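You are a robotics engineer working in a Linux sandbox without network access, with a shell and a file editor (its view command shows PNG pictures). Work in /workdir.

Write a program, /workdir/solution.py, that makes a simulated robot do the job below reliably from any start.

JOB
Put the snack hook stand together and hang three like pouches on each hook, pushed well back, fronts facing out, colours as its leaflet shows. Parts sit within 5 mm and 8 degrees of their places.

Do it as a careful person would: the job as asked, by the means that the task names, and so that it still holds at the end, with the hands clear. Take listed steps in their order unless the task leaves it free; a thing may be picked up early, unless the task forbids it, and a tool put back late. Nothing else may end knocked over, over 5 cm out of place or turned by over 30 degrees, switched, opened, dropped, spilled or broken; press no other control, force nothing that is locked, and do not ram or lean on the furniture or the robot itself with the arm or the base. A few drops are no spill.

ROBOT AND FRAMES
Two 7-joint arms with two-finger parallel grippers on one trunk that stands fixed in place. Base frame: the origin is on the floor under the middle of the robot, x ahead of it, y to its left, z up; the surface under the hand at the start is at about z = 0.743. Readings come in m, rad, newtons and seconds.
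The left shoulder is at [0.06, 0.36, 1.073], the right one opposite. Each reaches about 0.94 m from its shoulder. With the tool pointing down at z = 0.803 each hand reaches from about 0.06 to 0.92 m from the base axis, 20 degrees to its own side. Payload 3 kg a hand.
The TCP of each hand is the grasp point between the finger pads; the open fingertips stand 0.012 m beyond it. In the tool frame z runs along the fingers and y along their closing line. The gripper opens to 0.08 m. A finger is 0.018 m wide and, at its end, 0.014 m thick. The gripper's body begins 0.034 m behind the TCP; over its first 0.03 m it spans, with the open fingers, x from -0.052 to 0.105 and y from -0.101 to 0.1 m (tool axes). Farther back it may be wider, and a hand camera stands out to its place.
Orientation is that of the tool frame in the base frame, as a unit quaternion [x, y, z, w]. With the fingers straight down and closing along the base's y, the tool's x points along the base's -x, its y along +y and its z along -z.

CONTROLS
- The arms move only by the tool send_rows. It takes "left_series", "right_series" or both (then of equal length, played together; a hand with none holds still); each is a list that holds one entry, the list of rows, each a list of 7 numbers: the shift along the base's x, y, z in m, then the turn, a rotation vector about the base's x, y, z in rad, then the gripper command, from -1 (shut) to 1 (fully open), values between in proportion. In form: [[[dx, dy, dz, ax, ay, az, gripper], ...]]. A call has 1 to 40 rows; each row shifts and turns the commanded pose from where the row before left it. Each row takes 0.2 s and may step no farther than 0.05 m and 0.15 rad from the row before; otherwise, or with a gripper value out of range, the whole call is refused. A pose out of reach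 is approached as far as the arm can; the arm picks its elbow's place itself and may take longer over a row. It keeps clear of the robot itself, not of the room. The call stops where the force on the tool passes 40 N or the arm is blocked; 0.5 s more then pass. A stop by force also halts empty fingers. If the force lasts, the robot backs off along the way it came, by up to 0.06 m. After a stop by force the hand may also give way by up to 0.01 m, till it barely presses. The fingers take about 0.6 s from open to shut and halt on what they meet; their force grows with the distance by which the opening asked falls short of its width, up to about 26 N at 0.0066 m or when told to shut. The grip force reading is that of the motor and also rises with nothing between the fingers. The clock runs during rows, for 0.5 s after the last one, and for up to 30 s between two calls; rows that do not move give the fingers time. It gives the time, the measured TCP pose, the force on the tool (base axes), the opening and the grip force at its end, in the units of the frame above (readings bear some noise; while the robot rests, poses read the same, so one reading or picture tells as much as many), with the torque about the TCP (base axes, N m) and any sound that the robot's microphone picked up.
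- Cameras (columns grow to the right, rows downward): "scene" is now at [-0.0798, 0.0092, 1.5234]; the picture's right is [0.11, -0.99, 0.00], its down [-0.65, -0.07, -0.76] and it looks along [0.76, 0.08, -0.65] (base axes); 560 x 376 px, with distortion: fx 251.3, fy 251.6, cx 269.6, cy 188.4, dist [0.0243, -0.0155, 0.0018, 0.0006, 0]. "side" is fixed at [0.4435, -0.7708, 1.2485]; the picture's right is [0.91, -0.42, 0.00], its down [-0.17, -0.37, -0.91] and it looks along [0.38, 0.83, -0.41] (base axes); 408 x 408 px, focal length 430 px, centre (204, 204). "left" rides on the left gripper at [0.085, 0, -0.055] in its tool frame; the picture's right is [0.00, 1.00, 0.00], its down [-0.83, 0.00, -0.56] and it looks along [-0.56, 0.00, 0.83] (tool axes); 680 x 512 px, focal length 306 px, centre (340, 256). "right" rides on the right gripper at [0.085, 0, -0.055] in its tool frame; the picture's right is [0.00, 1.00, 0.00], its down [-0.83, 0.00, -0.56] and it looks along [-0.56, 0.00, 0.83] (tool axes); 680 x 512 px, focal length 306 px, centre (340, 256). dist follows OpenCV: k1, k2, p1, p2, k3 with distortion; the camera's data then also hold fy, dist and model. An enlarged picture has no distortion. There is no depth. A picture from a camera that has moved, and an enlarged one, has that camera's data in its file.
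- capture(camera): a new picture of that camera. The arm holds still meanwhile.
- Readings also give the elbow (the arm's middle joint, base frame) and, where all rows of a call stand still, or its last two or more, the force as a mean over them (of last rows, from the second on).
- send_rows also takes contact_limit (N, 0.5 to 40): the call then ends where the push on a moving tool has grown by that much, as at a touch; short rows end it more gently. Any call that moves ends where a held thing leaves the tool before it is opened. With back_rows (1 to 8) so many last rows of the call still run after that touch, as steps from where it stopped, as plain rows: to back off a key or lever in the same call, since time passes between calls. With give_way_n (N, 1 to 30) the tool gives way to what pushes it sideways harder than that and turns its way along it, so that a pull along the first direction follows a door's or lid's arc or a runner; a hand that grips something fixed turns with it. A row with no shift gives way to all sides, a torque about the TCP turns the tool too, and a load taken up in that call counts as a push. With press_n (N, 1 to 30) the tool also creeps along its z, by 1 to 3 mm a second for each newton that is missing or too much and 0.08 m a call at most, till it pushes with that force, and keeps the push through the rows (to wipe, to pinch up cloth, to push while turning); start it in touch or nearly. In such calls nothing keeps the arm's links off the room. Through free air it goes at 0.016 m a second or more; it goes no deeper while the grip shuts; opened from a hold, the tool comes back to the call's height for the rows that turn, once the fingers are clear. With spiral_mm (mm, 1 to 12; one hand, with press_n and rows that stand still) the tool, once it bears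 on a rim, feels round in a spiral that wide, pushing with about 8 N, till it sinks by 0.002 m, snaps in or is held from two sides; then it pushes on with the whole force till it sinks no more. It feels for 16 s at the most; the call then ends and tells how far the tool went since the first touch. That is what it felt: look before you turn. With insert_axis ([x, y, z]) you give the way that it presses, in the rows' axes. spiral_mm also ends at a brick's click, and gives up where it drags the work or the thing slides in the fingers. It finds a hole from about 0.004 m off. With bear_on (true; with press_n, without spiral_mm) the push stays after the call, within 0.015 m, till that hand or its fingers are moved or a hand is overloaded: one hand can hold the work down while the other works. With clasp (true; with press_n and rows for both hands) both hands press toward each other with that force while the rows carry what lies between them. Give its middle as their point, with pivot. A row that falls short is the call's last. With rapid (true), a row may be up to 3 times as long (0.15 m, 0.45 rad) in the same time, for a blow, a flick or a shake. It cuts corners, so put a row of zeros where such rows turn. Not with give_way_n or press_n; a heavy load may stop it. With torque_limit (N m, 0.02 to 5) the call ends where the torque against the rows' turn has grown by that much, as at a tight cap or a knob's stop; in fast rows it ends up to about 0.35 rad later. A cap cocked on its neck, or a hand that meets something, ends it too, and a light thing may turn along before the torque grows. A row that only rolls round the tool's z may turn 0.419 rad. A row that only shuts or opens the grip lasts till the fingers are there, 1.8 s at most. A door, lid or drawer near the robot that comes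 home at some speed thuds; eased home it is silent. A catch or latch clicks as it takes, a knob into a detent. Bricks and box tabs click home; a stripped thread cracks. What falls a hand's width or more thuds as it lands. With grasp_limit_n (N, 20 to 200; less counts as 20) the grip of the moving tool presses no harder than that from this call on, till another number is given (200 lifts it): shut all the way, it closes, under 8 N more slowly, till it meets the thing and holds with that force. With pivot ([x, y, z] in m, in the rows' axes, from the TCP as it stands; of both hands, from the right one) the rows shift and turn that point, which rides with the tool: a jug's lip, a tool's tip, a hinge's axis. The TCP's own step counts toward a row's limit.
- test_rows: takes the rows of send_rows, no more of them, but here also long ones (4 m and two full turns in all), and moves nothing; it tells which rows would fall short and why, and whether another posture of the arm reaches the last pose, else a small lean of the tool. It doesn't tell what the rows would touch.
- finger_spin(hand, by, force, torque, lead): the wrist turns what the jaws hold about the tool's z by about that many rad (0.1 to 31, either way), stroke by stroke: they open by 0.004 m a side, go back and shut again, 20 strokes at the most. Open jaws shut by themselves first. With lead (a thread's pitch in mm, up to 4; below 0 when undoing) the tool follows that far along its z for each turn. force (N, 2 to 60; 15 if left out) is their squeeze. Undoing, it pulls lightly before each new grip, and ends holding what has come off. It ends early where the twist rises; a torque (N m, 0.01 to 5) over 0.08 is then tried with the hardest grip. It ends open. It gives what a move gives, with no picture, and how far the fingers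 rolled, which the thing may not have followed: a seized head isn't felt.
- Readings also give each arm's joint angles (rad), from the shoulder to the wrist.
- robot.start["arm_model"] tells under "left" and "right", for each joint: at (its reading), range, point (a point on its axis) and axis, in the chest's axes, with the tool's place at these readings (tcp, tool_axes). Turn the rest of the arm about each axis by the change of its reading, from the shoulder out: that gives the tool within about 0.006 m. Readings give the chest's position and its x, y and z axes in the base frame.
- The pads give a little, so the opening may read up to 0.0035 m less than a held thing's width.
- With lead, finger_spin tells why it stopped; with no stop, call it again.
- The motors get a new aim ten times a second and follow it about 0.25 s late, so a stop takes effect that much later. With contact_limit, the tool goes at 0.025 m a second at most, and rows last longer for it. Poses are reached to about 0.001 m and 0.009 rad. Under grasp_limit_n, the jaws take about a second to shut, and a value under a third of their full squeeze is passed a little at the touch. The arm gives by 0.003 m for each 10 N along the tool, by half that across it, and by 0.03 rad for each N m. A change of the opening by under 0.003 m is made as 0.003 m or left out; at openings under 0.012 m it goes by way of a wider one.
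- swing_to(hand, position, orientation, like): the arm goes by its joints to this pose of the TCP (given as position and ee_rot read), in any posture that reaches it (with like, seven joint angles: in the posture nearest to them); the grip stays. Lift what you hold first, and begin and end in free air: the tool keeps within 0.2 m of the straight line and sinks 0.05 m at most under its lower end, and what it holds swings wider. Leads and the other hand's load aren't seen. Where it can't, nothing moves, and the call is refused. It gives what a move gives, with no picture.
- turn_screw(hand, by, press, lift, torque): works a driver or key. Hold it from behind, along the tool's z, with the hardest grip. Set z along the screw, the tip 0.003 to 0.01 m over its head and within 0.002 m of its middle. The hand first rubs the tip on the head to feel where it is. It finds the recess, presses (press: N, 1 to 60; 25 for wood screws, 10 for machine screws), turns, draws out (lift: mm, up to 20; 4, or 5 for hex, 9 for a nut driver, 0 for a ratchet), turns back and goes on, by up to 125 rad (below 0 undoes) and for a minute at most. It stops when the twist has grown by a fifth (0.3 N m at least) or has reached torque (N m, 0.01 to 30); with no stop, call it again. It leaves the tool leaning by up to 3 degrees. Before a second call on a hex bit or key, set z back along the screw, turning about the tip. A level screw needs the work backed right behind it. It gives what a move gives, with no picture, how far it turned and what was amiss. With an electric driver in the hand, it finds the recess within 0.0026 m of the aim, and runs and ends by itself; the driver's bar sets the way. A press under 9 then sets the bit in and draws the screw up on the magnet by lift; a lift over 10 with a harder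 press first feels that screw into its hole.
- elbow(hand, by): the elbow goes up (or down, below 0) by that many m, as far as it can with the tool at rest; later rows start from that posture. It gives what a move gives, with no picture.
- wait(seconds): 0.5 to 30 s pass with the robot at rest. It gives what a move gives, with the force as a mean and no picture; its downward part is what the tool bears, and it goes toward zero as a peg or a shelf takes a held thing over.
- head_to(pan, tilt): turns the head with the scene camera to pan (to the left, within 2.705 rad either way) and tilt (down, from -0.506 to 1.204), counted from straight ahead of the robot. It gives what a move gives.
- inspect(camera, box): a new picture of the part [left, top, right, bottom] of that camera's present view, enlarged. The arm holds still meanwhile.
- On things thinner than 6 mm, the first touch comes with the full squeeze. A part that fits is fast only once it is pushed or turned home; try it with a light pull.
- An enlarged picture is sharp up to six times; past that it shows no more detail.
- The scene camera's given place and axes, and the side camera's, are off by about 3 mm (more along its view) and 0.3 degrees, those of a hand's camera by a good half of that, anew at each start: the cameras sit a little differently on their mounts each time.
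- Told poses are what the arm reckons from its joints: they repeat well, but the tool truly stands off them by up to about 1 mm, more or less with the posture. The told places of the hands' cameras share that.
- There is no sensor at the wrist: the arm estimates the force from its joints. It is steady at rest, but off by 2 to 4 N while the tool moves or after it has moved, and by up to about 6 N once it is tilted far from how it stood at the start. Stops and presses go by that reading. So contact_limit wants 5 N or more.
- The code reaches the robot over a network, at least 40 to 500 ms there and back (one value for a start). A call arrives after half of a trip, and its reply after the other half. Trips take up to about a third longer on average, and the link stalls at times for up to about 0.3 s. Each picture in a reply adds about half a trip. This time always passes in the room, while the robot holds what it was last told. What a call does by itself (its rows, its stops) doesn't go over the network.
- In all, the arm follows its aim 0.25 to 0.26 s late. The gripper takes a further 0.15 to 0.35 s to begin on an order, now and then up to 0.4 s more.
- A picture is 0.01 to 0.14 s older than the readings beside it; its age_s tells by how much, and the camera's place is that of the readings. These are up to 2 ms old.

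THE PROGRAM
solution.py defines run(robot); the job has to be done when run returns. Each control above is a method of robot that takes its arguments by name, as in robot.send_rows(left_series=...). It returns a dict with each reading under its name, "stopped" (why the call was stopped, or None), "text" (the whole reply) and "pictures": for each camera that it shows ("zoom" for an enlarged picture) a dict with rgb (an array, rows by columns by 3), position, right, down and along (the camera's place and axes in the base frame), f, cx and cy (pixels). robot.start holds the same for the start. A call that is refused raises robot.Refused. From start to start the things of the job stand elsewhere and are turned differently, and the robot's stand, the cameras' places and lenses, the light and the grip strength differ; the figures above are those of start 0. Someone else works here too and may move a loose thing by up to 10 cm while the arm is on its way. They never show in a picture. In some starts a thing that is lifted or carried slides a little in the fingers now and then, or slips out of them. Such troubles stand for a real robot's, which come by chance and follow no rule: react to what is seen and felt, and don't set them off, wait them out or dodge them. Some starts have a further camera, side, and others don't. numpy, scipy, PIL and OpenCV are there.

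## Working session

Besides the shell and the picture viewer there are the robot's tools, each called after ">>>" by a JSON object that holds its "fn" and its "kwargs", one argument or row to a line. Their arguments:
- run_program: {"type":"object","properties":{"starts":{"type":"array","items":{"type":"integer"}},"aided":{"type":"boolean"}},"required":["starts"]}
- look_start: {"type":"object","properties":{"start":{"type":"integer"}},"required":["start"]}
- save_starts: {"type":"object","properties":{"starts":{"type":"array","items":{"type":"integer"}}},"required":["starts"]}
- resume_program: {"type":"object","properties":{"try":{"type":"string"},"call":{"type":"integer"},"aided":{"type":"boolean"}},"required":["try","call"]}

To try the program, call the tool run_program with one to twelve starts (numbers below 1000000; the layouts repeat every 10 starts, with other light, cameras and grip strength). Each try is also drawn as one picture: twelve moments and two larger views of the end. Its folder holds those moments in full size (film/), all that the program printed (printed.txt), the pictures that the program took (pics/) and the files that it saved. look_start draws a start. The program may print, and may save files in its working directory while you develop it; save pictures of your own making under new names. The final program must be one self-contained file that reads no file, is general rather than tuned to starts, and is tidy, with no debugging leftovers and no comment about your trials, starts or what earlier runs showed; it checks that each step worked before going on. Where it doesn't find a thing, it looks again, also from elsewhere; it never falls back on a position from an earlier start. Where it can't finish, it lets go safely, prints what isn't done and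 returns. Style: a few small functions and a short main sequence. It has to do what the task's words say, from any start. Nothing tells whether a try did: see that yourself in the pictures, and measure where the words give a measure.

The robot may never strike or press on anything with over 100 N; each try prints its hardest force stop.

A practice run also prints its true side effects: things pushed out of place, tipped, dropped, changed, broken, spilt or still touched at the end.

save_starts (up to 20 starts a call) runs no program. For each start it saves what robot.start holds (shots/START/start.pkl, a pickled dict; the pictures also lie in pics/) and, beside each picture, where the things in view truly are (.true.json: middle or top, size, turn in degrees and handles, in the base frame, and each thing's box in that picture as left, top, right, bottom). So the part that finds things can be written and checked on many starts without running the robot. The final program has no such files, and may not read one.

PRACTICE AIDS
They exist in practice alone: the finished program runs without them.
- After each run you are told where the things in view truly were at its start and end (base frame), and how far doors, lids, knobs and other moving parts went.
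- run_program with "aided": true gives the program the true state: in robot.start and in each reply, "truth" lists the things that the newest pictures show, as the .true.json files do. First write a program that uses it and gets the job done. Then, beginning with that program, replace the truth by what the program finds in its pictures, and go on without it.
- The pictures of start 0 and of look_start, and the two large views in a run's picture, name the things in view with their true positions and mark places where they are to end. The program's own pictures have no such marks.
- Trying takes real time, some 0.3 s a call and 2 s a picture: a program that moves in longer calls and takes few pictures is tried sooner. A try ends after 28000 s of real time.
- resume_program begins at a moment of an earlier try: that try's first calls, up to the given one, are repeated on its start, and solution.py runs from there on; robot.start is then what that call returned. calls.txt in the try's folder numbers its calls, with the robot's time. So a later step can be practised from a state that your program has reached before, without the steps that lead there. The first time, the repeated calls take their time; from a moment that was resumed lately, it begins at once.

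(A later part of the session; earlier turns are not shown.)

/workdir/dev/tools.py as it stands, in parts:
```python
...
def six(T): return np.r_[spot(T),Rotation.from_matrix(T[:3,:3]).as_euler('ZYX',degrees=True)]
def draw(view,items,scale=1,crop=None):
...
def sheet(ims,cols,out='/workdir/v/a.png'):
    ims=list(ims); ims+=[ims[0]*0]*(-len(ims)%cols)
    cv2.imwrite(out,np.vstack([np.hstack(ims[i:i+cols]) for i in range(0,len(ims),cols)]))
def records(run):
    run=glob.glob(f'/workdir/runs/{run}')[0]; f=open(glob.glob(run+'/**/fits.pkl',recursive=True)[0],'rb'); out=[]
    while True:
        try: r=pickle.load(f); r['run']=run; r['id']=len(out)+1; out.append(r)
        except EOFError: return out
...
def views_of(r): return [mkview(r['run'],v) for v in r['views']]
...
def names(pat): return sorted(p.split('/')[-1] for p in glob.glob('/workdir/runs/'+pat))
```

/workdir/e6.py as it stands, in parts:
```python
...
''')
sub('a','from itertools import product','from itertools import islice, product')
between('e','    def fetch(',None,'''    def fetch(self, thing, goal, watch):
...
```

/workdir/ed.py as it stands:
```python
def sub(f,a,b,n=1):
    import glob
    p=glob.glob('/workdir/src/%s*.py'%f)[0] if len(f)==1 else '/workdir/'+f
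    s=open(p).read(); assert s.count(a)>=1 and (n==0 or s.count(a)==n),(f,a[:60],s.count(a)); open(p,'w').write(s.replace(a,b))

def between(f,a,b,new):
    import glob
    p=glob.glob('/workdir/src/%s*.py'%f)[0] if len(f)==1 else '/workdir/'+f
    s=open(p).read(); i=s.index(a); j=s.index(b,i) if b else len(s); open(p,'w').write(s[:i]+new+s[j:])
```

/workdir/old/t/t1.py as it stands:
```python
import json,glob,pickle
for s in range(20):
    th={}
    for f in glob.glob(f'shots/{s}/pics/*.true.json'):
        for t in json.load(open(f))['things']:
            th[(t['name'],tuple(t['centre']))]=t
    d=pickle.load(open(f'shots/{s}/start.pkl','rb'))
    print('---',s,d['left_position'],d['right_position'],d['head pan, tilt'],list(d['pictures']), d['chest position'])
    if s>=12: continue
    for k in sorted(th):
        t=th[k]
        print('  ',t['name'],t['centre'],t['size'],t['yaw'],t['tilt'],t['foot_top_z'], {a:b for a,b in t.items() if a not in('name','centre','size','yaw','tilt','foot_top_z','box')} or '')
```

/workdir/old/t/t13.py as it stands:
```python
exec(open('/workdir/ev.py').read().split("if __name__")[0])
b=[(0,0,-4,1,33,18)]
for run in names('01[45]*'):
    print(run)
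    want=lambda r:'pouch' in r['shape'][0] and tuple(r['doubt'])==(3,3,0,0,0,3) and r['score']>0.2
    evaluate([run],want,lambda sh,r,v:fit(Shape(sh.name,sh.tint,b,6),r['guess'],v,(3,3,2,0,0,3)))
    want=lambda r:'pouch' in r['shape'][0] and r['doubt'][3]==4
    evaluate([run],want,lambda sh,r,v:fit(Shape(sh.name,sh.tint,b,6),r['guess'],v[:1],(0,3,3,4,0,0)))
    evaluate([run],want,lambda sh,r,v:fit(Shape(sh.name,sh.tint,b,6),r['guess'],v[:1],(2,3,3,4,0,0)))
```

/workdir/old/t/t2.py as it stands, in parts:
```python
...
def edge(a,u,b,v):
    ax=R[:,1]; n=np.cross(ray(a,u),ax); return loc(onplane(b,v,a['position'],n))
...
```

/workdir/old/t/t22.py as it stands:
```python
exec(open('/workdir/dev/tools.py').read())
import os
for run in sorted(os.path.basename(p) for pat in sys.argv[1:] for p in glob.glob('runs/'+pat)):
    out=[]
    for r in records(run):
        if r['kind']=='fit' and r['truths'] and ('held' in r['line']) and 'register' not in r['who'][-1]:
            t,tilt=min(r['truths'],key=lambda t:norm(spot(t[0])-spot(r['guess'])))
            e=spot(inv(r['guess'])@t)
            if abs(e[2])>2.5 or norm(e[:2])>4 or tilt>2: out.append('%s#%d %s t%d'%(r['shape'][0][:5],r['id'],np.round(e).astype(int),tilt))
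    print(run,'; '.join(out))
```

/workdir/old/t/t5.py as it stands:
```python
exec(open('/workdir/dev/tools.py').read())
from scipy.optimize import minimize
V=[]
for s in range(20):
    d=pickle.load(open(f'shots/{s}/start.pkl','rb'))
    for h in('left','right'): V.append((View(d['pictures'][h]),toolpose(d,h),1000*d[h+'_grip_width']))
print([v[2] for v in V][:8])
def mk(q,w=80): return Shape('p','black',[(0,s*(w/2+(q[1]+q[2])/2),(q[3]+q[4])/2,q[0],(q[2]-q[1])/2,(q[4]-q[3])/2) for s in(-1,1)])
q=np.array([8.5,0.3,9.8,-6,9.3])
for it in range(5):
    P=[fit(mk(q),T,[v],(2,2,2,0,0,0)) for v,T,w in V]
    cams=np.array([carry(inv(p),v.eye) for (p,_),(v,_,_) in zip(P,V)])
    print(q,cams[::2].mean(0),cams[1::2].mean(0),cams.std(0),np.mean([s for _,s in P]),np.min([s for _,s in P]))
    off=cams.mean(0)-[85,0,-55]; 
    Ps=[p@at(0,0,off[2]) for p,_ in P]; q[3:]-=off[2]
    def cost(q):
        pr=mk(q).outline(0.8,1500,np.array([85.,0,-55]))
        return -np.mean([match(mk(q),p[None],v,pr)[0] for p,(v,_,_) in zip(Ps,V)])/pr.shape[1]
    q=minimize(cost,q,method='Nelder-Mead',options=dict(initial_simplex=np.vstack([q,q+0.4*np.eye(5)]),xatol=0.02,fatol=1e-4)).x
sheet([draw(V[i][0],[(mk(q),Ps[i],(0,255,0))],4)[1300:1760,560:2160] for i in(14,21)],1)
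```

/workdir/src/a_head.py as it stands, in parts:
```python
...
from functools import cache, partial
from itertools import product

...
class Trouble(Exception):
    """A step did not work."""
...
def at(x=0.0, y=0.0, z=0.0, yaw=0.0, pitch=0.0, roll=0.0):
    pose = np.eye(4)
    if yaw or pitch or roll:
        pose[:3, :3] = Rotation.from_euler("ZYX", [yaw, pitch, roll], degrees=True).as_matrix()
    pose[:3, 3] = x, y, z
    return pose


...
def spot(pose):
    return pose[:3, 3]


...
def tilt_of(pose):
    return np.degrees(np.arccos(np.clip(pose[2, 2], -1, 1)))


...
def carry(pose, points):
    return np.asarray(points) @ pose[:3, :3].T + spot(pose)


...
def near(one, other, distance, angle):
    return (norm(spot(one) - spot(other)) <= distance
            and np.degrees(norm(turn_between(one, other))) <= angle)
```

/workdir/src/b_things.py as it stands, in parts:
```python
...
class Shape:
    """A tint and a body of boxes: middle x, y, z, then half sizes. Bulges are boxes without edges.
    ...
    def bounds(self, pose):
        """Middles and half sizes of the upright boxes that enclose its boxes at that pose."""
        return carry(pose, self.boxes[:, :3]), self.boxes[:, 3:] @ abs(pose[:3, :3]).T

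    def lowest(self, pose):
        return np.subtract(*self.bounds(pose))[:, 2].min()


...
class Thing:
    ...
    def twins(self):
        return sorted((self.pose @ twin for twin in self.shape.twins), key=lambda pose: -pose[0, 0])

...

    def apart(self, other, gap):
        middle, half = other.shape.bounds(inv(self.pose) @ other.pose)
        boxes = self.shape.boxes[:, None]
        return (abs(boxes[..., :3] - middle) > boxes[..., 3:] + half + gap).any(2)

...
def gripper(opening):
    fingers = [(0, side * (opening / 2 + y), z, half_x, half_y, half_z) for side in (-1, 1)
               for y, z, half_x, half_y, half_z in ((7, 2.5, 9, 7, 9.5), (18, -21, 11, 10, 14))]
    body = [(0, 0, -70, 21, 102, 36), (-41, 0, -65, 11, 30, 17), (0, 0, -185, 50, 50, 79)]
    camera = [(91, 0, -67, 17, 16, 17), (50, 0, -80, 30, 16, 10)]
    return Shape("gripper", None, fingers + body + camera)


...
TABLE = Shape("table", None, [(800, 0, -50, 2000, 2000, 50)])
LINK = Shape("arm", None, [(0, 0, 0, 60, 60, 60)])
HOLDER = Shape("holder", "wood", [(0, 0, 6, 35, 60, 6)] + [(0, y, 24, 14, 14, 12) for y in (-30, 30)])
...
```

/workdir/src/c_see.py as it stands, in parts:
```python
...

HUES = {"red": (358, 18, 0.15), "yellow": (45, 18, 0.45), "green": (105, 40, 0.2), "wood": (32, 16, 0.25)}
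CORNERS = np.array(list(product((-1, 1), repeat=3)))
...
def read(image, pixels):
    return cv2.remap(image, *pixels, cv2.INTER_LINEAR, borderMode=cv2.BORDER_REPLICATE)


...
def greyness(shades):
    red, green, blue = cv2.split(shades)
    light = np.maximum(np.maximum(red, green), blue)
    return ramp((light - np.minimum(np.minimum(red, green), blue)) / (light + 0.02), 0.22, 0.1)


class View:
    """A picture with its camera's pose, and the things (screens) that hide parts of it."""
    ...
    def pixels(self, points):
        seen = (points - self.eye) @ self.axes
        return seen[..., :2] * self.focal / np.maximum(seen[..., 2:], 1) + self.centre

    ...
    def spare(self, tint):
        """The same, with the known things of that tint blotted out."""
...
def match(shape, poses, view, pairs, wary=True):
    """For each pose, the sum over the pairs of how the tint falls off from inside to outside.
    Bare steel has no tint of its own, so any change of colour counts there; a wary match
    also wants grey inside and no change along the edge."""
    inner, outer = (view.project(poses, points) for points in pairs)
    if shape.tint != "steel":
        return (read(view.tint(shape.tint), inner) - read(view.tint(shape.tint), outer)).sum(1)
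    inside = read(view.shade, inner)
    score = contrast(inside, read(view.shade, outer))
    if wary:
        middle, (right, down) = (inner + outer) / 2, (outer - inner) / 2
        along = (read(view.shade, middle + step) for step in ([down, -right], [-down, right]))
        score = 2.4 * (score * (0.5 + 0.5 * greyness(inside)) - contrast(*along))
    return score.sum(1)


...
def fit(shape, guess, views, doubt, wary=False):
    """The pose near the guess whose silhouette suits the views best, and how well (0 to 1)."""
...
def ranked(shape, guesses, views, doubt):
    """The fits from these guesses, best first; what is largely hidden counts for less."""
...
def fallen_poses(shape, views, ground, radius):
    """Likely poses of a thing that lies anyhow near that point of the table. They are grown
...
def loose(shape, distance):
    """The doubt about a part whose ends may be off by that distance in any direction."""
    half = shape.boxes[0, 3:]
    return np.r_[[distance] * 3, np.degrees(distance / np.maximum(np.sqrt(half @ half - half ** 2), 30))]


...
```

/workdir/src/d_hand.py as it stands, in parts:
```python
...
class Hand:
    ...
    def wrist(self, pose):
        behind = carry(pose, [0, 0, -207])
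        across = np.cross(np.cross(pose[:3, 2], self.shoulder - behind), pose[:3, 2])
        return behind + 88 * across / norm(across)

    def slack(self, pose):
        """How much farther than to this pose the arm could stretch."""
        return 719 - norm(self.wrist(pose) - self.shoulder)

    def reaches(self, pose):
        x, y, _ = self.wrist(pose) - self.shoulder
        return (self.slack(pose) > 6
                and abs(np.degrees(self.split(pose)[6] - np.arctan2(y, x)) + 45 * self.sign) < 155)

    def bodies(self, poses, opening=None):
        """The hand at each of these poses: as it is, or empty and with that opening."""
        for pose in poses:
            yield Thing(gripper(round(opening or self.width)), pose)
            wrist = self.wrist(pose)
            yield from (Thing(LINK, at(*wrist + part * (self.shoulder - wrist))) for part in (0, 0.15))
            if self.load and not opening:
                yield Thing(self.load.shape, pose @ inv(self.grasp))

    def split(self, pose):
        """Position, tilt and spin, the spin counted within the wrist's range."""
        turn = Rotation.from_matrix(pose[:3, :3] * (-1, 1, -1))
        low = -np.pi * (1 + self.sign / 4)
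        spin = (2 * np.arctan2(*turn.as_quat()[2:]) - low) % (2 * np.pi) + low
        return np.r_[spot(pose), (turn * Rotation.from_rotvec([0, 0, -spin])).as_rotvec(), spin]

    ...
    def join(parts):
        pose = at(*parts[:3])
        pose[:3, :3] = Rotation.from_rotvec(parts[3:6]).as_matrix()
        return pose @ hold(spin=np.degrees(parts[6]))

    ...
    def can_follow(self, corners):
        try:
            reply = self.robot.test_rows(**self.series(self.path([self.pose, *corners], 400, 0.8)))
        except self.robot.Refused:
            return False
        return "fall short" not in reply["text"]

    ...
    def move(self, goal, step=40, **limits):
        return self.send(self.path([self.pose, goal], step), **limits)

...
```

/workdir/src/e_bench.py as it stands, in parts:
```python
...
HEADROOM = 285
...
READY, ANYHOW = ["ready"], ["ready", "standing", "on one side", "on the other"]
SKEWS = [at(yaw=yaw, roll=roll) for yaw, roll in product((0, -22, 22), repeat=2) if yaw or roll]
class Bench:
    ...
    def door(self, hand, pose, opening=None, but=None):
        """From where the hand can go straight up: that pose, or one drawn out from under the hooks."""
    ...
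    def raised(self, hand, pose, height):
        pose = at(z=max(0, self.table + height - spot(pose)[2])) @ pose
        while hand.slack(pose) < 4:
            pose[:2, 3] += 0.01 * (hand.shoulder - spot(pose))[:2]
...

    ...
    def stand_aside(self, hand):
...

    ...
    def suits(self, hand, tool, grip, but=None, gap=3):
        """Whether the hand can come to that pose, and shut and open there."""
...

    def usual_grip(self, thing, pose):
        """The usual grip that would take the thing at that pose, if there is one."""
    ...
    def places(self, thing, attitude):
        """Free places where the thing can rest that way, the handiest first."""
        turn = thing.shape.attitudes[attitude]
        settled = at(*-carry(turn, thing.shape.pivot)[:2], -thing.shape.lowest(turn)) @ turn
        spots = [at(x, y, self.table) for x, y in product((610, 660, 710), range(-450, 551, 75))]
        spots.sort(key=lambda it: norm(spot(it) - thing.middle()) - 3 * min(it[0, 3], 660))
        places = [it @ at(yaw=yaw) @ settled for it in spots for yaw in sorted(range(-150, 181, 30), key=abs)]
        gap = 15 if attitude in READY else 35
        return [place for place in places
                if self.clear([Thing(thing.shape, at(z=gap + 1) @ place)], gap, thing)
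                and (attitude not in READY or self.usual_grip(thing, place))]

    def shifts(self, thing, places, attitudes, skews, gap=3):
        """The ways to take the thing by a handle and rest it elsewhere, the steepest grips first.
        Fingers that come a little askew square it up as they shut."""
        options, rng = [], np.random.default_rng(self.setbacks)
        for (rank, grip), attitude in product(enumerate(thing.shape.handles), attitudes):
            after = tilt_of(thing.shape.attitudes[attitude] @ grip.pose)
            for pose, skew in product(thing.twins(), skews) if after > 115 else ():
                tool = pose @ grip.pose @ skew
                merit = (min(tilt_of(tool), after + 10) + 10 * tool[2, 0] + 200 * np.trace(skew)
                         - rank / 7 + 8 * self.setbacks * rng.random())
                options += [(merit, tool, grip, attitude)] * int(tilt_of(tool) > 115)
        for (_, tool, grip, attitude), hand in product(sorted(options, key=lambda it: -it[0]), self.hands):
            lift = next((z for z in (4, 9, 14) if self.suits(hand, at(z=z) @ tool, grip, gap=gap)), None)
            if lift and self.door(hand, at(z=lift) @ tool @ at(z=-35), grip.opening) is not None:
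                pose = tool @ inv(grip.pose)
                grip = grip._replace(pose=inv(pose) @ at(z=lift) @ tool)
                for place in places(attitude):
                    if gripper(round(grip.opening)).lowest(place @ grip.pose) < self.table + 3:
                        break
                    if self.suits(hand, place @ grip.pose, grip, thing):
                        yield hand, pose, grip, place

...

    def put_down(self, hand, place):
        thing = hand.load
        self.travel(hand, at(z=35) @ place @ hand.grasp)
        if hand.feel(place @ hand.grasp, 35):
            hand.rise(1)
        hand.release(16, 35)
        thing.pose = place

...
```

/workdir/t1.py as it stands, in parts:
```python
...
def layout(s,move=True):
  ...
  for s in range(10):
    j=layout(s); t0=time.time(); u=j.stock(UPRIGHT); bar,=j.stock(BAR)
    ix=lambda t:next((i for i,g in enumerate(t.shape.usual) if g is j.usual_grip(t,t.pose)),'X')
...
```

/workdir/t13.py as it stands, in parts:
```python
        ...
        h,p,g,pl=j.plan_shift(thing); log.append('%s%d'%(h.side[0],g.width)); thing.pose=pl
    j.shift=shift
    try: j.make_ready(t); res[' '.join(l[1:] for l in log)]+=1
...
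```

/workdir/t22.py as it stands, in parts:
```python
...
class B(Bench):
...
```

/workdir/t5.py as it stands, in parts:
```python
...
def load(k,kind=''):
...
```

View /workdir/v/a.png

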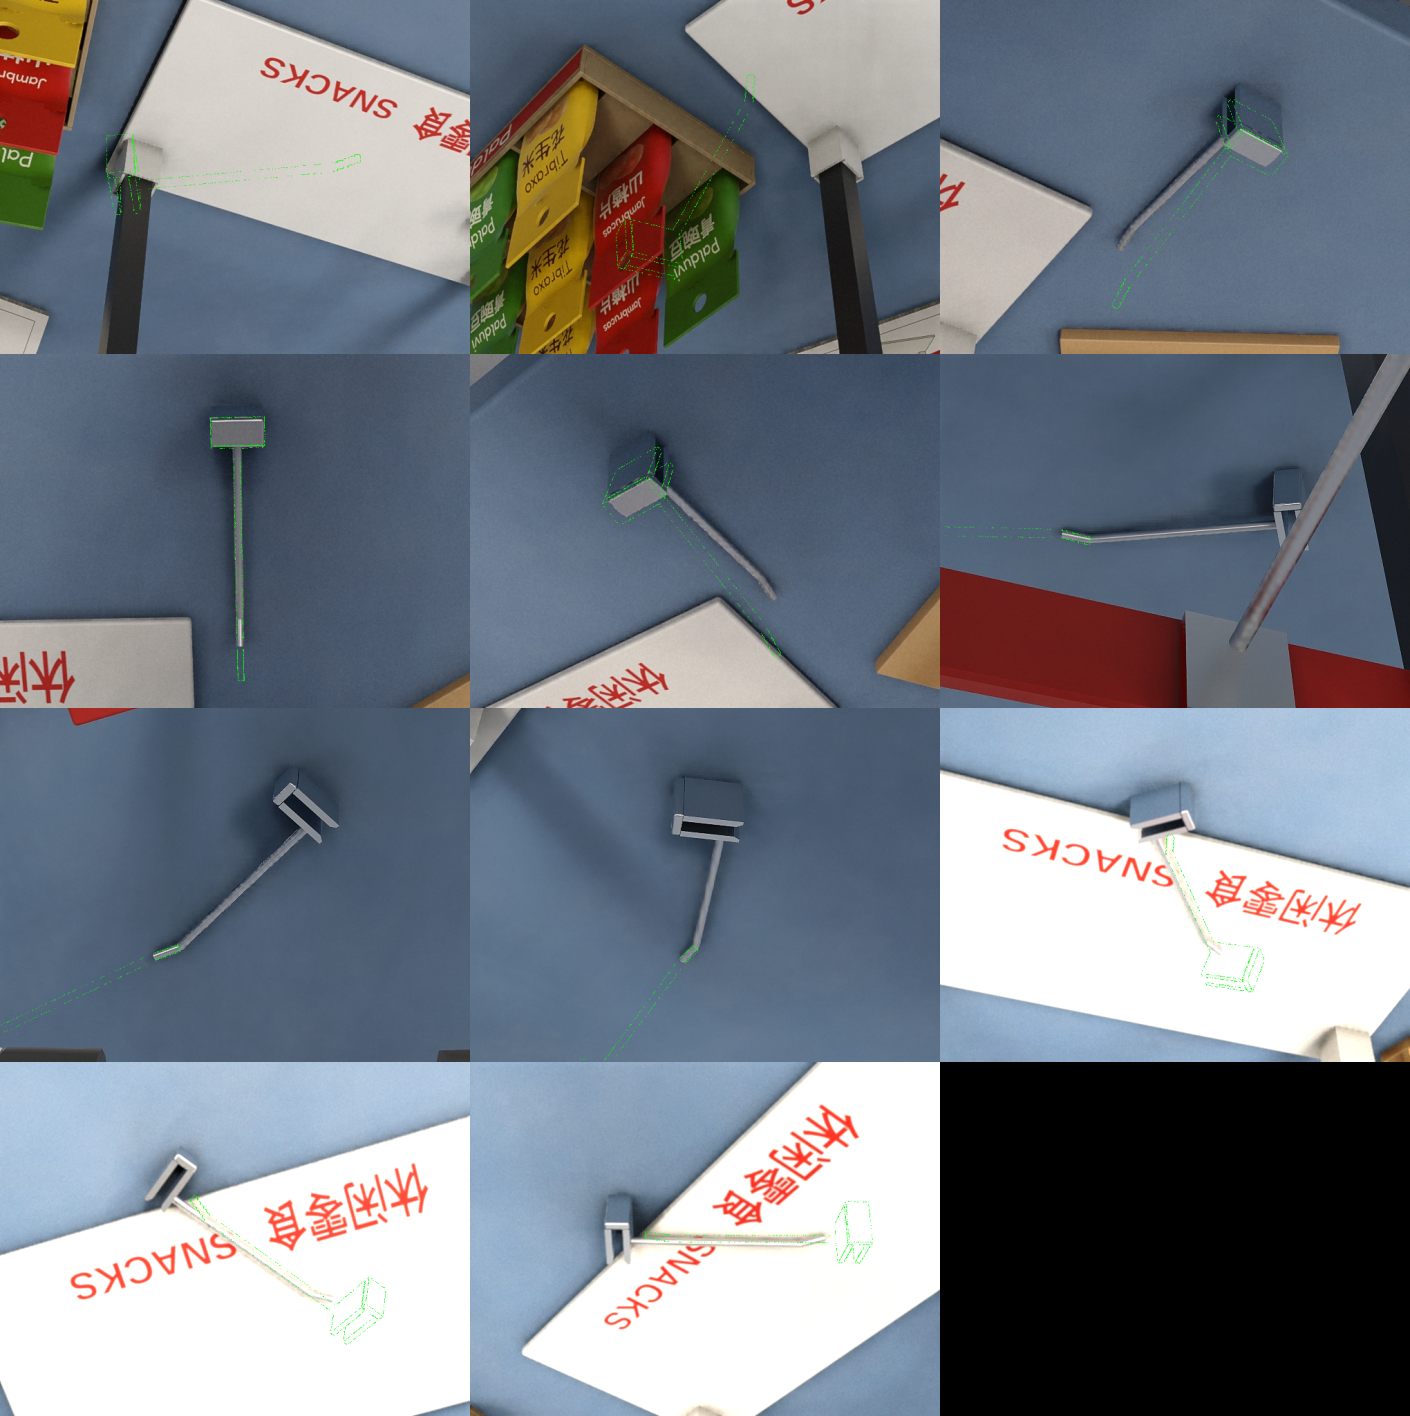

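```bash
cd /workdir && cat > e1.py <<'EOF'
from ed import *
sub('c','score * (0.5 + 0.5 * greyness(inside))','score * np.maximum(greyness(inside), pairs[0, :, 0] > -7)')
sub('c','also wants grey inside and no change along the edge.','also wants no change along the edge, and a hook\'s rod to be grey.')
EOF
python e1.py; cat > t8.py <<'EOF'
exec(open('t5.py').read())
def err(p,T,mid):
    if not T: return '--'
    t=min(T,key=lambda t:norm(t[2]-carry(p,mid))); return '%d/%d'%(norm(t[2]-carry(p,mid)),abs(tilt_of(p)-t[1]))
def ground_of(r,V):
    A=sum(np.eye(3)-np.outer(v.axes[:,2],v.axes[:,2]) for v in V); b=sum((np.eye(3)-np.outer(v.axes[:,2],v.axes[:,2]))@v.eye for v in V)
    return np.r_[np.linalg.solve(A,b)[:2],r['table']]
if sys.argv[0]=='t8.py':
 for k in sys.argv[1:]:
  for r,sh,V,T,mid in load('track',k):
    t0=time.time(); G=fallen_poses(sh,V,ground_of(r,V),280); t1=time.time(); F=ranked(sh,G,V,loose(sh,4))
    print(r['tag'],sh.name[:3],len(V),'%d+%ds'%(t1-t0,time.time()-t1),'rank',next((i for i,g in enumerate(G) if int(err(g,T,mid).split('/')[0].replace('--','999'))<25),'X'),*['%.2f:%s'%(s,err(p,T,mid)) for p,s in F[:4]],flush=True)
EOF
cat > t25.py <<'EOF'
exec(open('t8.py').read())
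ims=[]
for r,sh,V,T,mid in load('track',sys.argv[1]):
  for m in (0,1):
    for v in (V+V)[:3]:
        im=np.clip(v.rgb*160,0,255).astype(np.uint8)[:,:,::-1].copy() if m==0 else np.dstack([np.uint8(255*v.spare(sh.tint))]*3)
        x,y=v.pixels(T[0][2]).astype(int).clip((110,75),(570,437)); ims.append(cv2.resize(im[y-75:y+75,x-110:x+110],None,fx=2,fy=2))
sheet(ims,3)
EOF
timeout 500 python t22.py hook | cut -d' ' -f1,4,5 | tr '\n' '|' > /tmp/o.txt & timeout 500 python t8.py hook; python t25.py '60:109 43:64'; wait; cat /tmp/o.txt
```

```text
34:69 hoo 2 3+1s rank 0 0.40:12/1 0.39:46/128 0.32:142/91 0.26:56/118
43:64 hoo 2 2+1s rank X 0.53:86/56 0.31:215/110 0.31:217/59 0.29:198/104
50:58 hoo 3 3+2s rank 0 0.84:0/1 0.36:42/121 0.34:33/17 0.29:59/120
50:73 hoo 3 3+1s rank X 0.56:276/89 0.31:246/74 0.30:316/105 0.26:300/47
50:78 hoo 3 3+1s rank 0 0.82:1/0 0.48:405/106 0.35:455/72 0.32:54/114
55:50 hoo 3 3+1s rank 0 0.91:2/1 0.55:20/85 0.49:497/5 0.47:76/10
57:58 hoo 3 3+2s rank 1 0.37:48/32 0.34:15/46 0.24:49/70 0.24:494/35
57:67 hoo 3 3+1s rank 0 0.75:1/0 0.32:326/38 0.30:196/13 0.19:45/40
59:60 hoo 3 3+1s rank 0 0.88:1/2 0.41:205/58 0.36:229/66 0.33:80/5
54:61 hoo 3 3+1s rank X 0.31:169/87 0.23:171/38 0.19:266/100 0.12:226/105
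59:72 hoo 3 3+1s rank 1 0.36:12/8 0.21:377/42 0.19:333/13 0.18:317/57
60:109 hoo 3 3+1s rank 0 0.88:2/0 0.50:362/33 0.46:416/86 0.37:299/102
62:83 hoo 3 3+1s rank 0 0.91:2/0 0.51:136/50 0.23:24/98 0.14:50/139
62:114 hoo 3 4+1s rank X 0.45:355/79 0.32:414/64 0.32:373/9 0.30:375/103
62:133 hoo 3 4+2s rank 0 0.85:2/1 0.43:17/69 0.42:87/5 0.39:24/27
62:142 hoo 3 4+2s rank 0 0.61:6/60 0.41:84/10 0.34:50/40 0.25:45/0
62:148 hoo 3 4+2s rank 0 0.90:2/1 0.52:11/68 0.36:81/11 0.34:59/7
67:73 hoo 3 4+2s rank 0 0.69:6/79 0.42:450/8 0.36:72/21 0.35:368/4
67:85 hoo 3 4+1s rank 2 0.40:13/67 0.34:319/118 0.29:43/74 0.25:55/80
67:94 hoo 3 3+2s rank 0 0.58:9/14 0.27:91/15 0.24:63/60 0.23:85/14
67:95 hoo 3 3+1s rank 0 0.52:5/71 0.38:42/2 0.38:34/10 0.35:58/21
43:65  true|50:74 0.91:1/0 0.66:16/160|50:79 0.94:0/0 0.47:16/166|50:80 0.88:1/1 0.51:9/171|55:51 1.08:1/0 0.54:5/0|55:52 0.97:1/1 0.65:16/82|57:59 0.23:92/77 0.14:97/62|57:68 0.64:3/0 0.47:6/84|59:61 0.83:0/1 0.55:6/77|60:110 0.39:353/31 0.31:353/96|60:113 0.35:351/88 0.33:340/51|62:84 0.83:1/1 0.61:16/169|62:87 0.80:1/1 0.54:15/82|62:90 0.74:2/0 0.48:6/86|62:93 0.79:2/0 0.47:8/88|62:96 0.84:1/0 0.63:8/82|62:101 0.76:1/0 0.46:15/172|62:115 0.97:2/0 0.47:13/148|62:118 0.93:1/0 0.52:6/80|62:134 0.80:2/0 0.52:10/83|62:137 0.90:1/0 0.54:8/72|62:143 0.84:1/0 0.61:6/72|62:149 0.89:1/1 0.58:9/76|67:74 0.76:4/0 0.57:8/79|67:77 0.91:1/1 0.46:10/78|67:80 0.89:0/0 0.56:7/49|67:86 0.86:1/0 0.56:8/49|67:89 0.86:2/0 0.49:11/81|67:96 0.89:0/0 0.78:23/23|
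```

View /workdir/v/a.png

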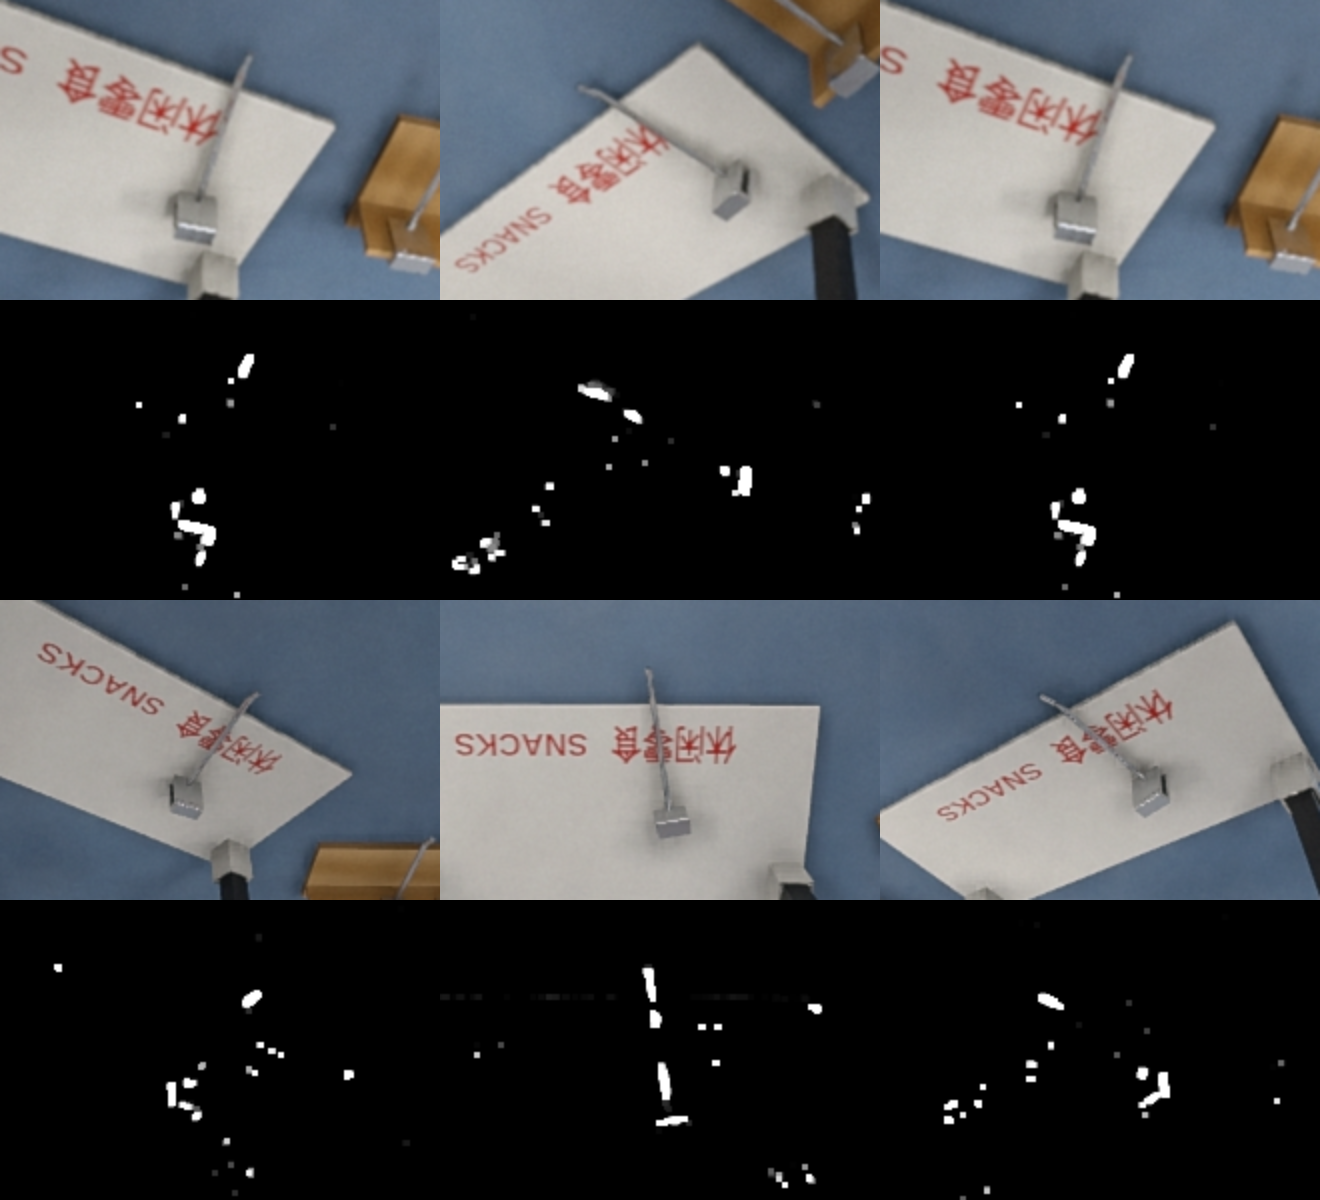

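```bash
cd /workdir && sed -i 's/None,fx=2,fy=2/None,fx=1.5,fy=1.5/' t25.py && python t25.py '50:73 54:61 62:114'
```

```text
(no output)
```

View /workdir/v/a.png

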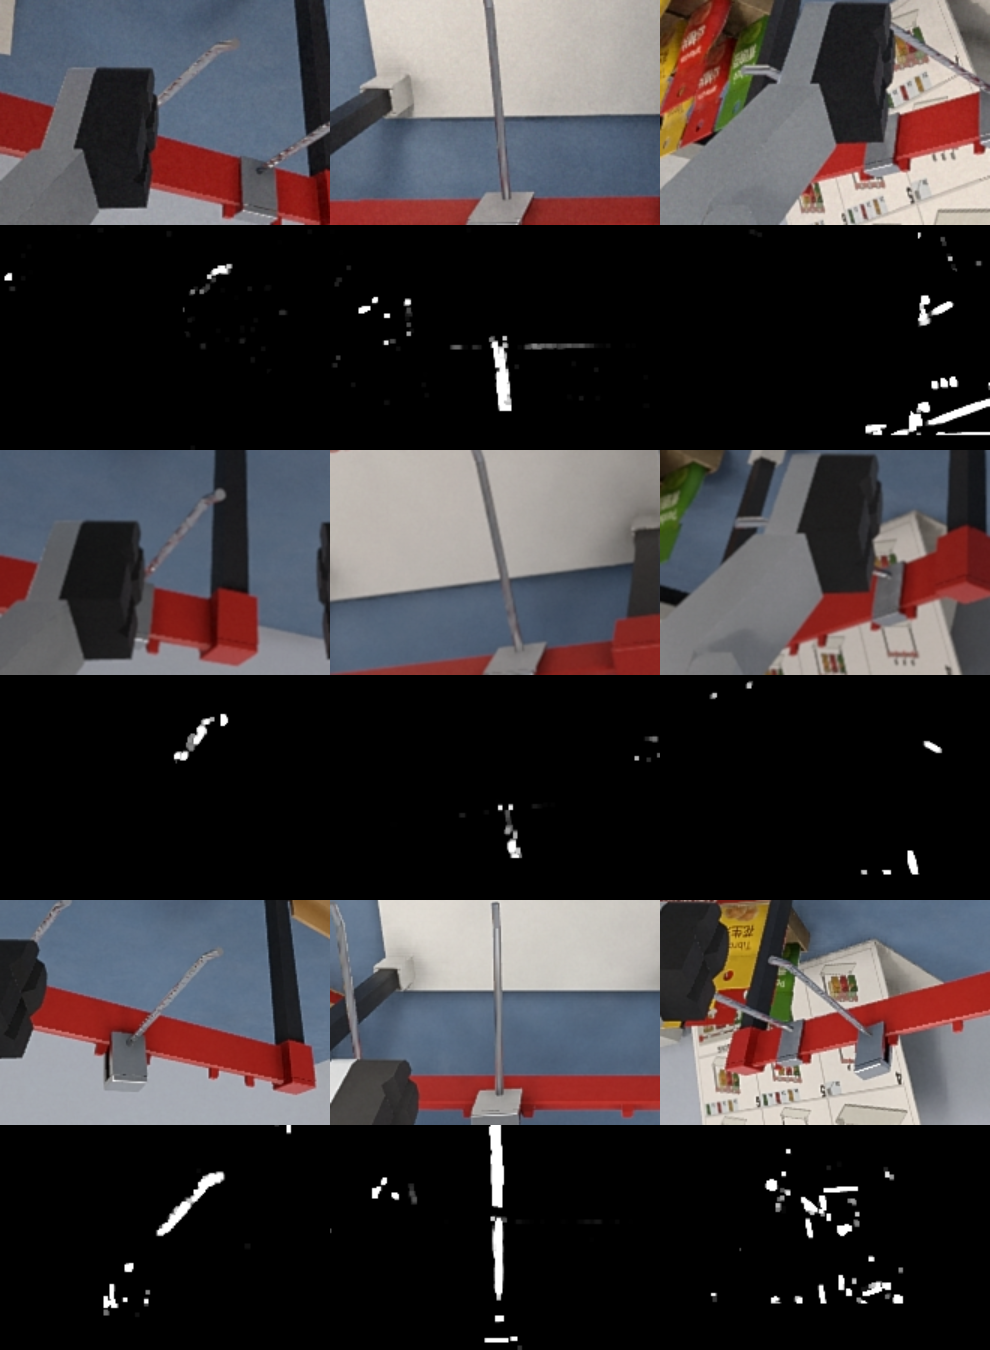

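```bash
cd /workdir && cat > e1.py <<'EOF'
from ed import *
between('d','''    def reaches(self, pose):''','''    def bodies(''','''    def reaches(self, pose):
        """Whether the arm is long enough, and the wrist can bend and spin that far."""
        (x, y, z), span = self.wrist(pose) - self.shoulder, 719 - self.slack(pose)
        heading = np.arctan2(y, x)
        droop = np.arccos(min(span / 786 + 60.6 / span, 1)) + 0.21 - np.arcsin(z / span)
        bend = np.arctan2(-pose[2, 2], pose[:2, 2] @ (np.cos(heading), np.sin(heading))) - droop
        return span < 713 and bend > -0.35 and abs(np.degrees(self.split(pose)[6] - heading) + 45 * self.sign) < 155

''')
between('e','''    def shifts(self, thing''','''    def put_down(''','''    def holds(self, thing, attitudes, skews, gap):
        """The ways to take the thing by a handle so as to rest it in one of these attitudes, the steepest
        first. Fingers that come a little askew square it up as they shut."""
        options, rng = [], np.random.default_rng(self.setbacks)
        for (rank, grip), attitude in product(enumerate(thing.shape.handles), attitudes):
            after = tilt_of(thing.shape.attitudes[attitude] @ grip.pose)
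            for pose, skew in product(thing.twins(), skews) if after > 115 else ():
                tool = pose @ grip.pose @ skew
                merit = (min(tilt_of(tool), after + 10) + 10 * tool[2, 0] + 200 * np.trace(skew)
                         - rank / 7 + 8 * self.setbacks * rng.random())
                options += [(merit, tool, grip, attitude)] * int(tilt_of(tool) > 115)
        for (_, tool, grip, attitude), hand in product(sorted(options, key=lambda it: -it[0]), self.hands):
            lift = next((z for z in (4, 9, 14) if self.suits(hand, at(z=z) @ tool, grip, gap=gap)), None)
            if lift and self.door(hand, at(z=lift) @ tool @ at(z=-35), grip.opening) is not None:
                pose = tool @ inv(grip.pose)
                yield hand, pose, grip._replace(pose=inv(pose) @ at(z=lift) @ tool), attitude

    def first_shift(self, thing, holds, places, wanted):
        """The first hand, pose, grip and wanted place with which the arm can make the whole move."""
        for hand, pose, grip, attitude in holds:
            hand_shape = gripper(round(grip.opening))
            fitting = (place for place in places(attitude) if hand_shape.lowest(place @ grip.pose) > self.table + 3
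                       and not near(place, pose, 20, 15)
                       and self.suits(hand, place @ grip.pose, grip, thing) and wanted(place))
            for place in islice(fitting, 2):
                start, end = pose @ grip.pose, place @ grip.pose
                if hand.can_follow([self.raised(hand, start, HEADROOM), start, self.raised(hand, end, 200), end]):
                    return hand, pose, grip, place
        return None

    def plan_shift(self, thing):
        """A shift that stands the thing up, or else lays it where that can be done."""
        def standing_up():
            return self.first_shift(thing, self.holds(thing, READY, sways, 3), places, np.any)

        def leads_on(place):
            if id(place) not in verdicts:
                thing.pose, before = place, thing.pose
                verdicts[id(place)] = self.usual_grip(thing, place) or standing_up()
                thing.pose = before
            return verdicts[id(place)]

        for hand in self.hands:
            self.stand_aside(hand)
        places, sways, verdicts = cache(partial(self.places, thing)), thing.shape.sways, {}
        plan = (standing_up()
                or self.first_shift(thing, self.holds(thing, ANYHOW, sways + SKEWS, 3), places, leads_on)
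                or self.first_shift(thing, self.holds(thing, ANYHOW, sways + SKEWS, -4), places, np.any))
        if not plan:
            raise Trouble(f"the {thing.shape.name} lies where it cannot be gripped")
        return plan

''')
sub('a','import product','import islice, product')
sub('e','range(-450, 551, 75)','range(-300, 501, 50)')
EOF
python e1.py; sed -i "s/    j.shift=shift/    j.shift=shift; j.stand_aside=lambda h:None/" t13.py; sed -i "s/j=layout(s); t0/j=layout(s); j.stand_aside=lambda h:None; t0/" t1.py; python t1.py; (timeout 500 python t13.py 40 pouch > /tmp/p.txt 2>&1 & timeout 500 python t13.py 20 hook bar upright > /tmp/o.txt 2>&1; wait; cat /tmp/p.txt /tmp/o.txt)
```

```text
0 [721. 129.   1.] upr 0 0 bar X left 34.6 27 [ 0.  0. 46.] [610. 200. 743.   0.] 0s hooks [0, 0, 0] pouches 0 0 0 0 0 0 0 0 1
1 [728.  34.  -3.] upr 0 0 bar X left 34.6 27 [-0. -0. 46.] [610. 400. 732.   0.] 0s hooks [0, 0, 0] pouches 0 0 0 0 0 0 0 0 0
2 [719.  16.   1.] upr 0 0 bar X left 34.6 27 [ 0.  0. 46.] [710. 500. 730. 120.] 0s hooks [0, 0, 0] pouches 0 0 1 0 0 0 0 0 0
3 [715. 141.   8.] upr 0 0 bar X left 34.6 45 [-0.  0. 46.] [610. -50. 737.   0.] 0s hooks [0, 0, 0] pouches 0 0 0 0 0 0 0 0 0
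4 [718. 138.   8.] upr 0 0 bar X left 34.6 0 [ 0.  0. 46.] [610.   0. 738.   0.] 0s hooks [0, 0, 0] pouches 0 0 0 0 0 0 0 0 0
5 [721. 128.   7.] upr 0 0 bar X left 34.6 9 [-0. -0. 46.] [610.  50. 737.   0.] 0s hooks [0, 0, 0] pouches 0 0 0 0 0 0 0 0 0
6 [727.  27.  -3.] upr 0 0 bar X left 34.6 18 [ 0.  0. 46.] [660. 500. 732. -30.] 0s hooks [0, 0, 0] pouches 0 0 2 0 0 0 0 0 0
7 [713.  61.  17.] upr 0 0 bar X left 34.6 27 [ 0.  0. 46.] [ 610. -100.  731.    0.] 0s hooks [0, 0, 0] pouches 0 0 0 0 0 0 0 0 0
8 [703. -21.  -0.] upr 0 0 bar X the cross bar lies where it cannot be gripped
hooks [0, 0, 0] pouches 0 0 0 0 0 0 0 0 1
9 [711.   2.  -6.] upr 0 0 bar X left 34.6 18 [ 0.  0. 46.] [610. 300. 736.   0.] 0s hooks [0, 0, 0] pouches 0 0 2 0 0 0 0 0 0
<sys>:0: UserWarning: Gimbal lock detected. Setting third angle to zero since it is not possible to uniquely determine all angles.
 fail 8  ['r66', 'l66', 'l66', 'l66'] [  24. -325.   38.] [141. -90.   0.]
 fail 18  ['l66', 'l66', 'l66', 'l66'] [-145.  -87.   10.] [-157.  -90.    0.]
 fail 21  [] [27. 81. 18.] [-4. 90.  0.]
pouch {'66 66': 22, '66': 14, 'FAIL': 3, '66 66 66': 1} time [ 2.  3. 17.]
hook {'11 11': 6, '11': 12, '2': 1, '': 1} time [1. 3. 6.]
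<sys>:0: UserWarning: Gimbal lock detected. Setting third angle to zero since it is not possible to uniquely determine all angles.
 fail 4  [] [188. 175.  20.] [-57.  90.   0.]
 fail 8  ['l34', 'l34', 'l34', 'l34'] [-11. -11.  12.] [-69.  90.   0.]
 fail 14  ['l23', 'l34', 'l34', 'l34'] [108. 118.  20.] [-34. -90.   0.]
 fail 18  ['r23', 'r34', 'r34', 'r34'] [92. 54. 22.] [61.  0.  0.]
bar {'23': 1, '': 2, '34': 5, 'FAIL': 4, '23 23': 6, '34 23': 2} time [ 4. 61. 80.]
upright {'16 16': 5, '16': 15} time [1. 3. 8.]
```

```bash
cd /workdir && cat > t26.py <<'EOF'
exec(open('t1.py').read())
ims=[]
for s in range(10):
    j=layout(s,False); p=pickle.load(open(f'shots/{s}/start.pkl','rb'))['pictures']['scene']; v=View(p)
    X,Y=np.meshgrid(np.arange(1250,400,-4),np.arange(900,-800,-4),indexing='ij'); P=np.dstack([X,Y,0*X+j.table])
    im=read(v.rgb,np.float32(v.pixels(P)).transpose(2,0,1)).astype(np.uint8)[:,:,::-1].copy()
    for y in(-450,-300,0,550): im[:,(900-y)//4]=(0,255,255)
    for x in(560,610,710): im[(1250-x)//4]=(0,255,255)
    ims.append(im)
sheet(ims,3)
EOF
python t26.py
```

```text
(no output)
```

View /workdir/v/a.png

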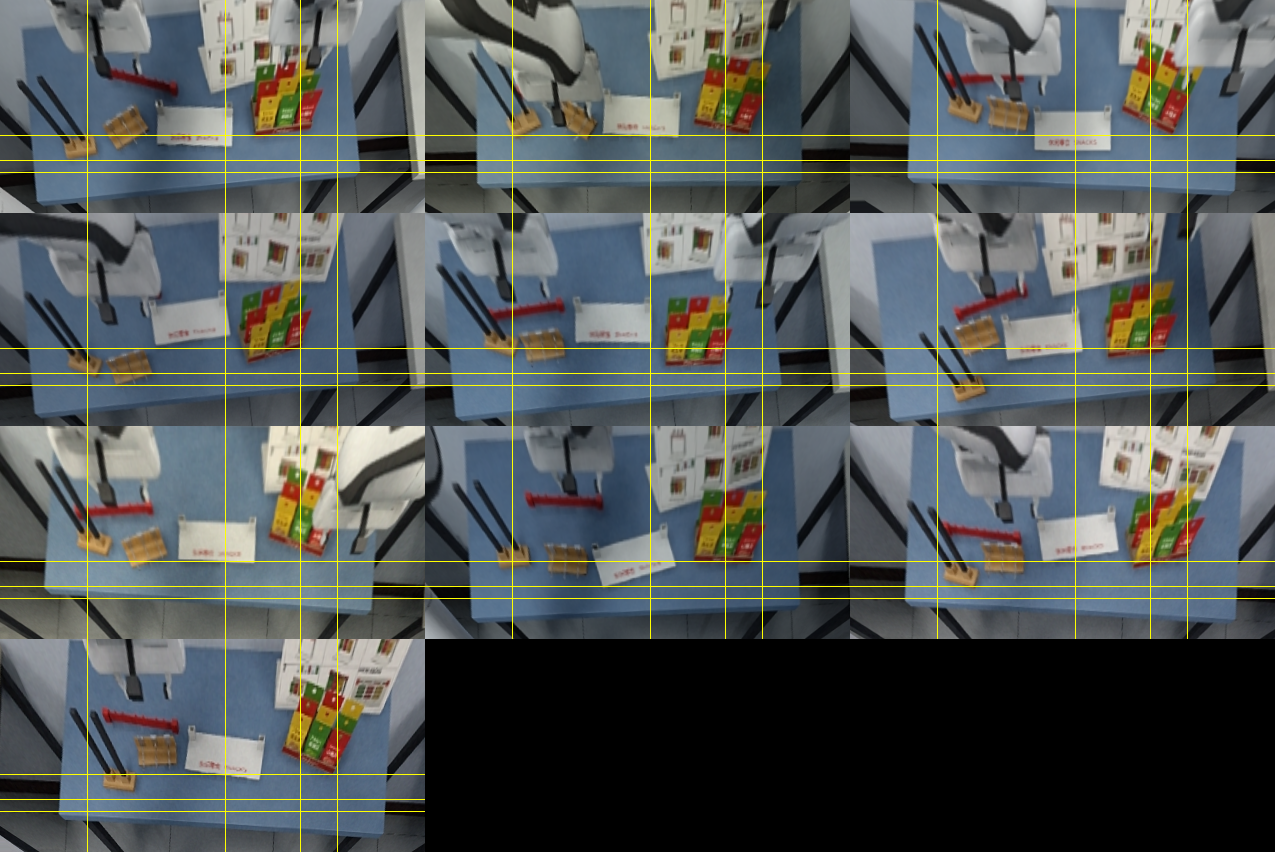

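```bash
cd /workdir && cat > e1.py <<'EOF'
from ed import *
sub('b','''LINK = Shape''','''TOP = Shape("table top", "blue", [(375, 0, -15, 375, 650, 15)])
LINK = Shape''')
sub('c','''"wood": (32, 16, 0.25)}''','''"wood": (32, 16, 0.25),
        "blue": (210, 35, 0.1)}''')
sub('b','''    def apart(self, other, gap):''','''    def within(self, support, margin):
        middle, half = self.shape.bounds(inv(support.pose) @ self.pose)
        top = support.shape.boxes[0]
        return (abs(middle - top[:3]) + half < top[3:] - margin)[:, :2].all()

    def apart(self, other, gap):''')
EOF
python e1.py; cat > t27.py <<'EOF'
exec(open('/workdir/dev/tools.py').read())
ims=[];out=[]
for run in names('0[23]*'):
    if run<'029': continue
    r=[r for r in records(run) if r['kind']=='fit' and r['shape'][0]=='base'][1]; V=views_of(r)
    p,s=fit(TOP,at(-270,0,0)@at(*spot(r['pose'])),V,(40,50,0,0,0,5)); out.append('%s %s %.2f'%(run[-2:][::-1],six(p)[[0,1,3]].round(),s))
    if run[:3]=='033' or run[-2:] in('67','65'): ims+=[cv2.resize(draw(v,[(TOP,p,(0,255,0))],1),(340,256),interpolation=cv2.INTER_AREA) for v in V]
print('\n'.join(sorted(out)))
EOF
python t27.py
```

```text
05 [447. 117.   6.] 0.29
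06 [509. 115.   6.] 0.36
07 [508. 115.   6.] 0.41
14 [528.  46.   0.] 0.36
15 [527.  48.   0.] 0.40
15 [527.  48.   0.] 0.40
17 [527.  45.   0.] 0.37
25 [464.  23.  -2.] 0.23
26 [519.  20.  -2.] 0.40
34 [519. 119.   6.] 0.37
35 [519. 122.   6.] 0.33
37 [519. 119.   6.] 0.37
43 [507. 117.   6.] 0.36
45 [509. 120.   5.] 0.35
55 [451.  89.   5.] 0.37
56 [505.  96.   6.] 0.32
65 [554.  67.  -4.] 0.36
65 [554.  68.  -4.] 0.36
67 [554.  65.  -4.] 0.34
75 [455.  51.   2.] 0.32
76 [445.  51.   2.] 0.30
84 [516.  10.  -3.] 0.34
85 [516.   7.  -3.] 0.35
85 [517.   6.  -3.] 0.34
95 [518.  18.  -3.] 0.34
```

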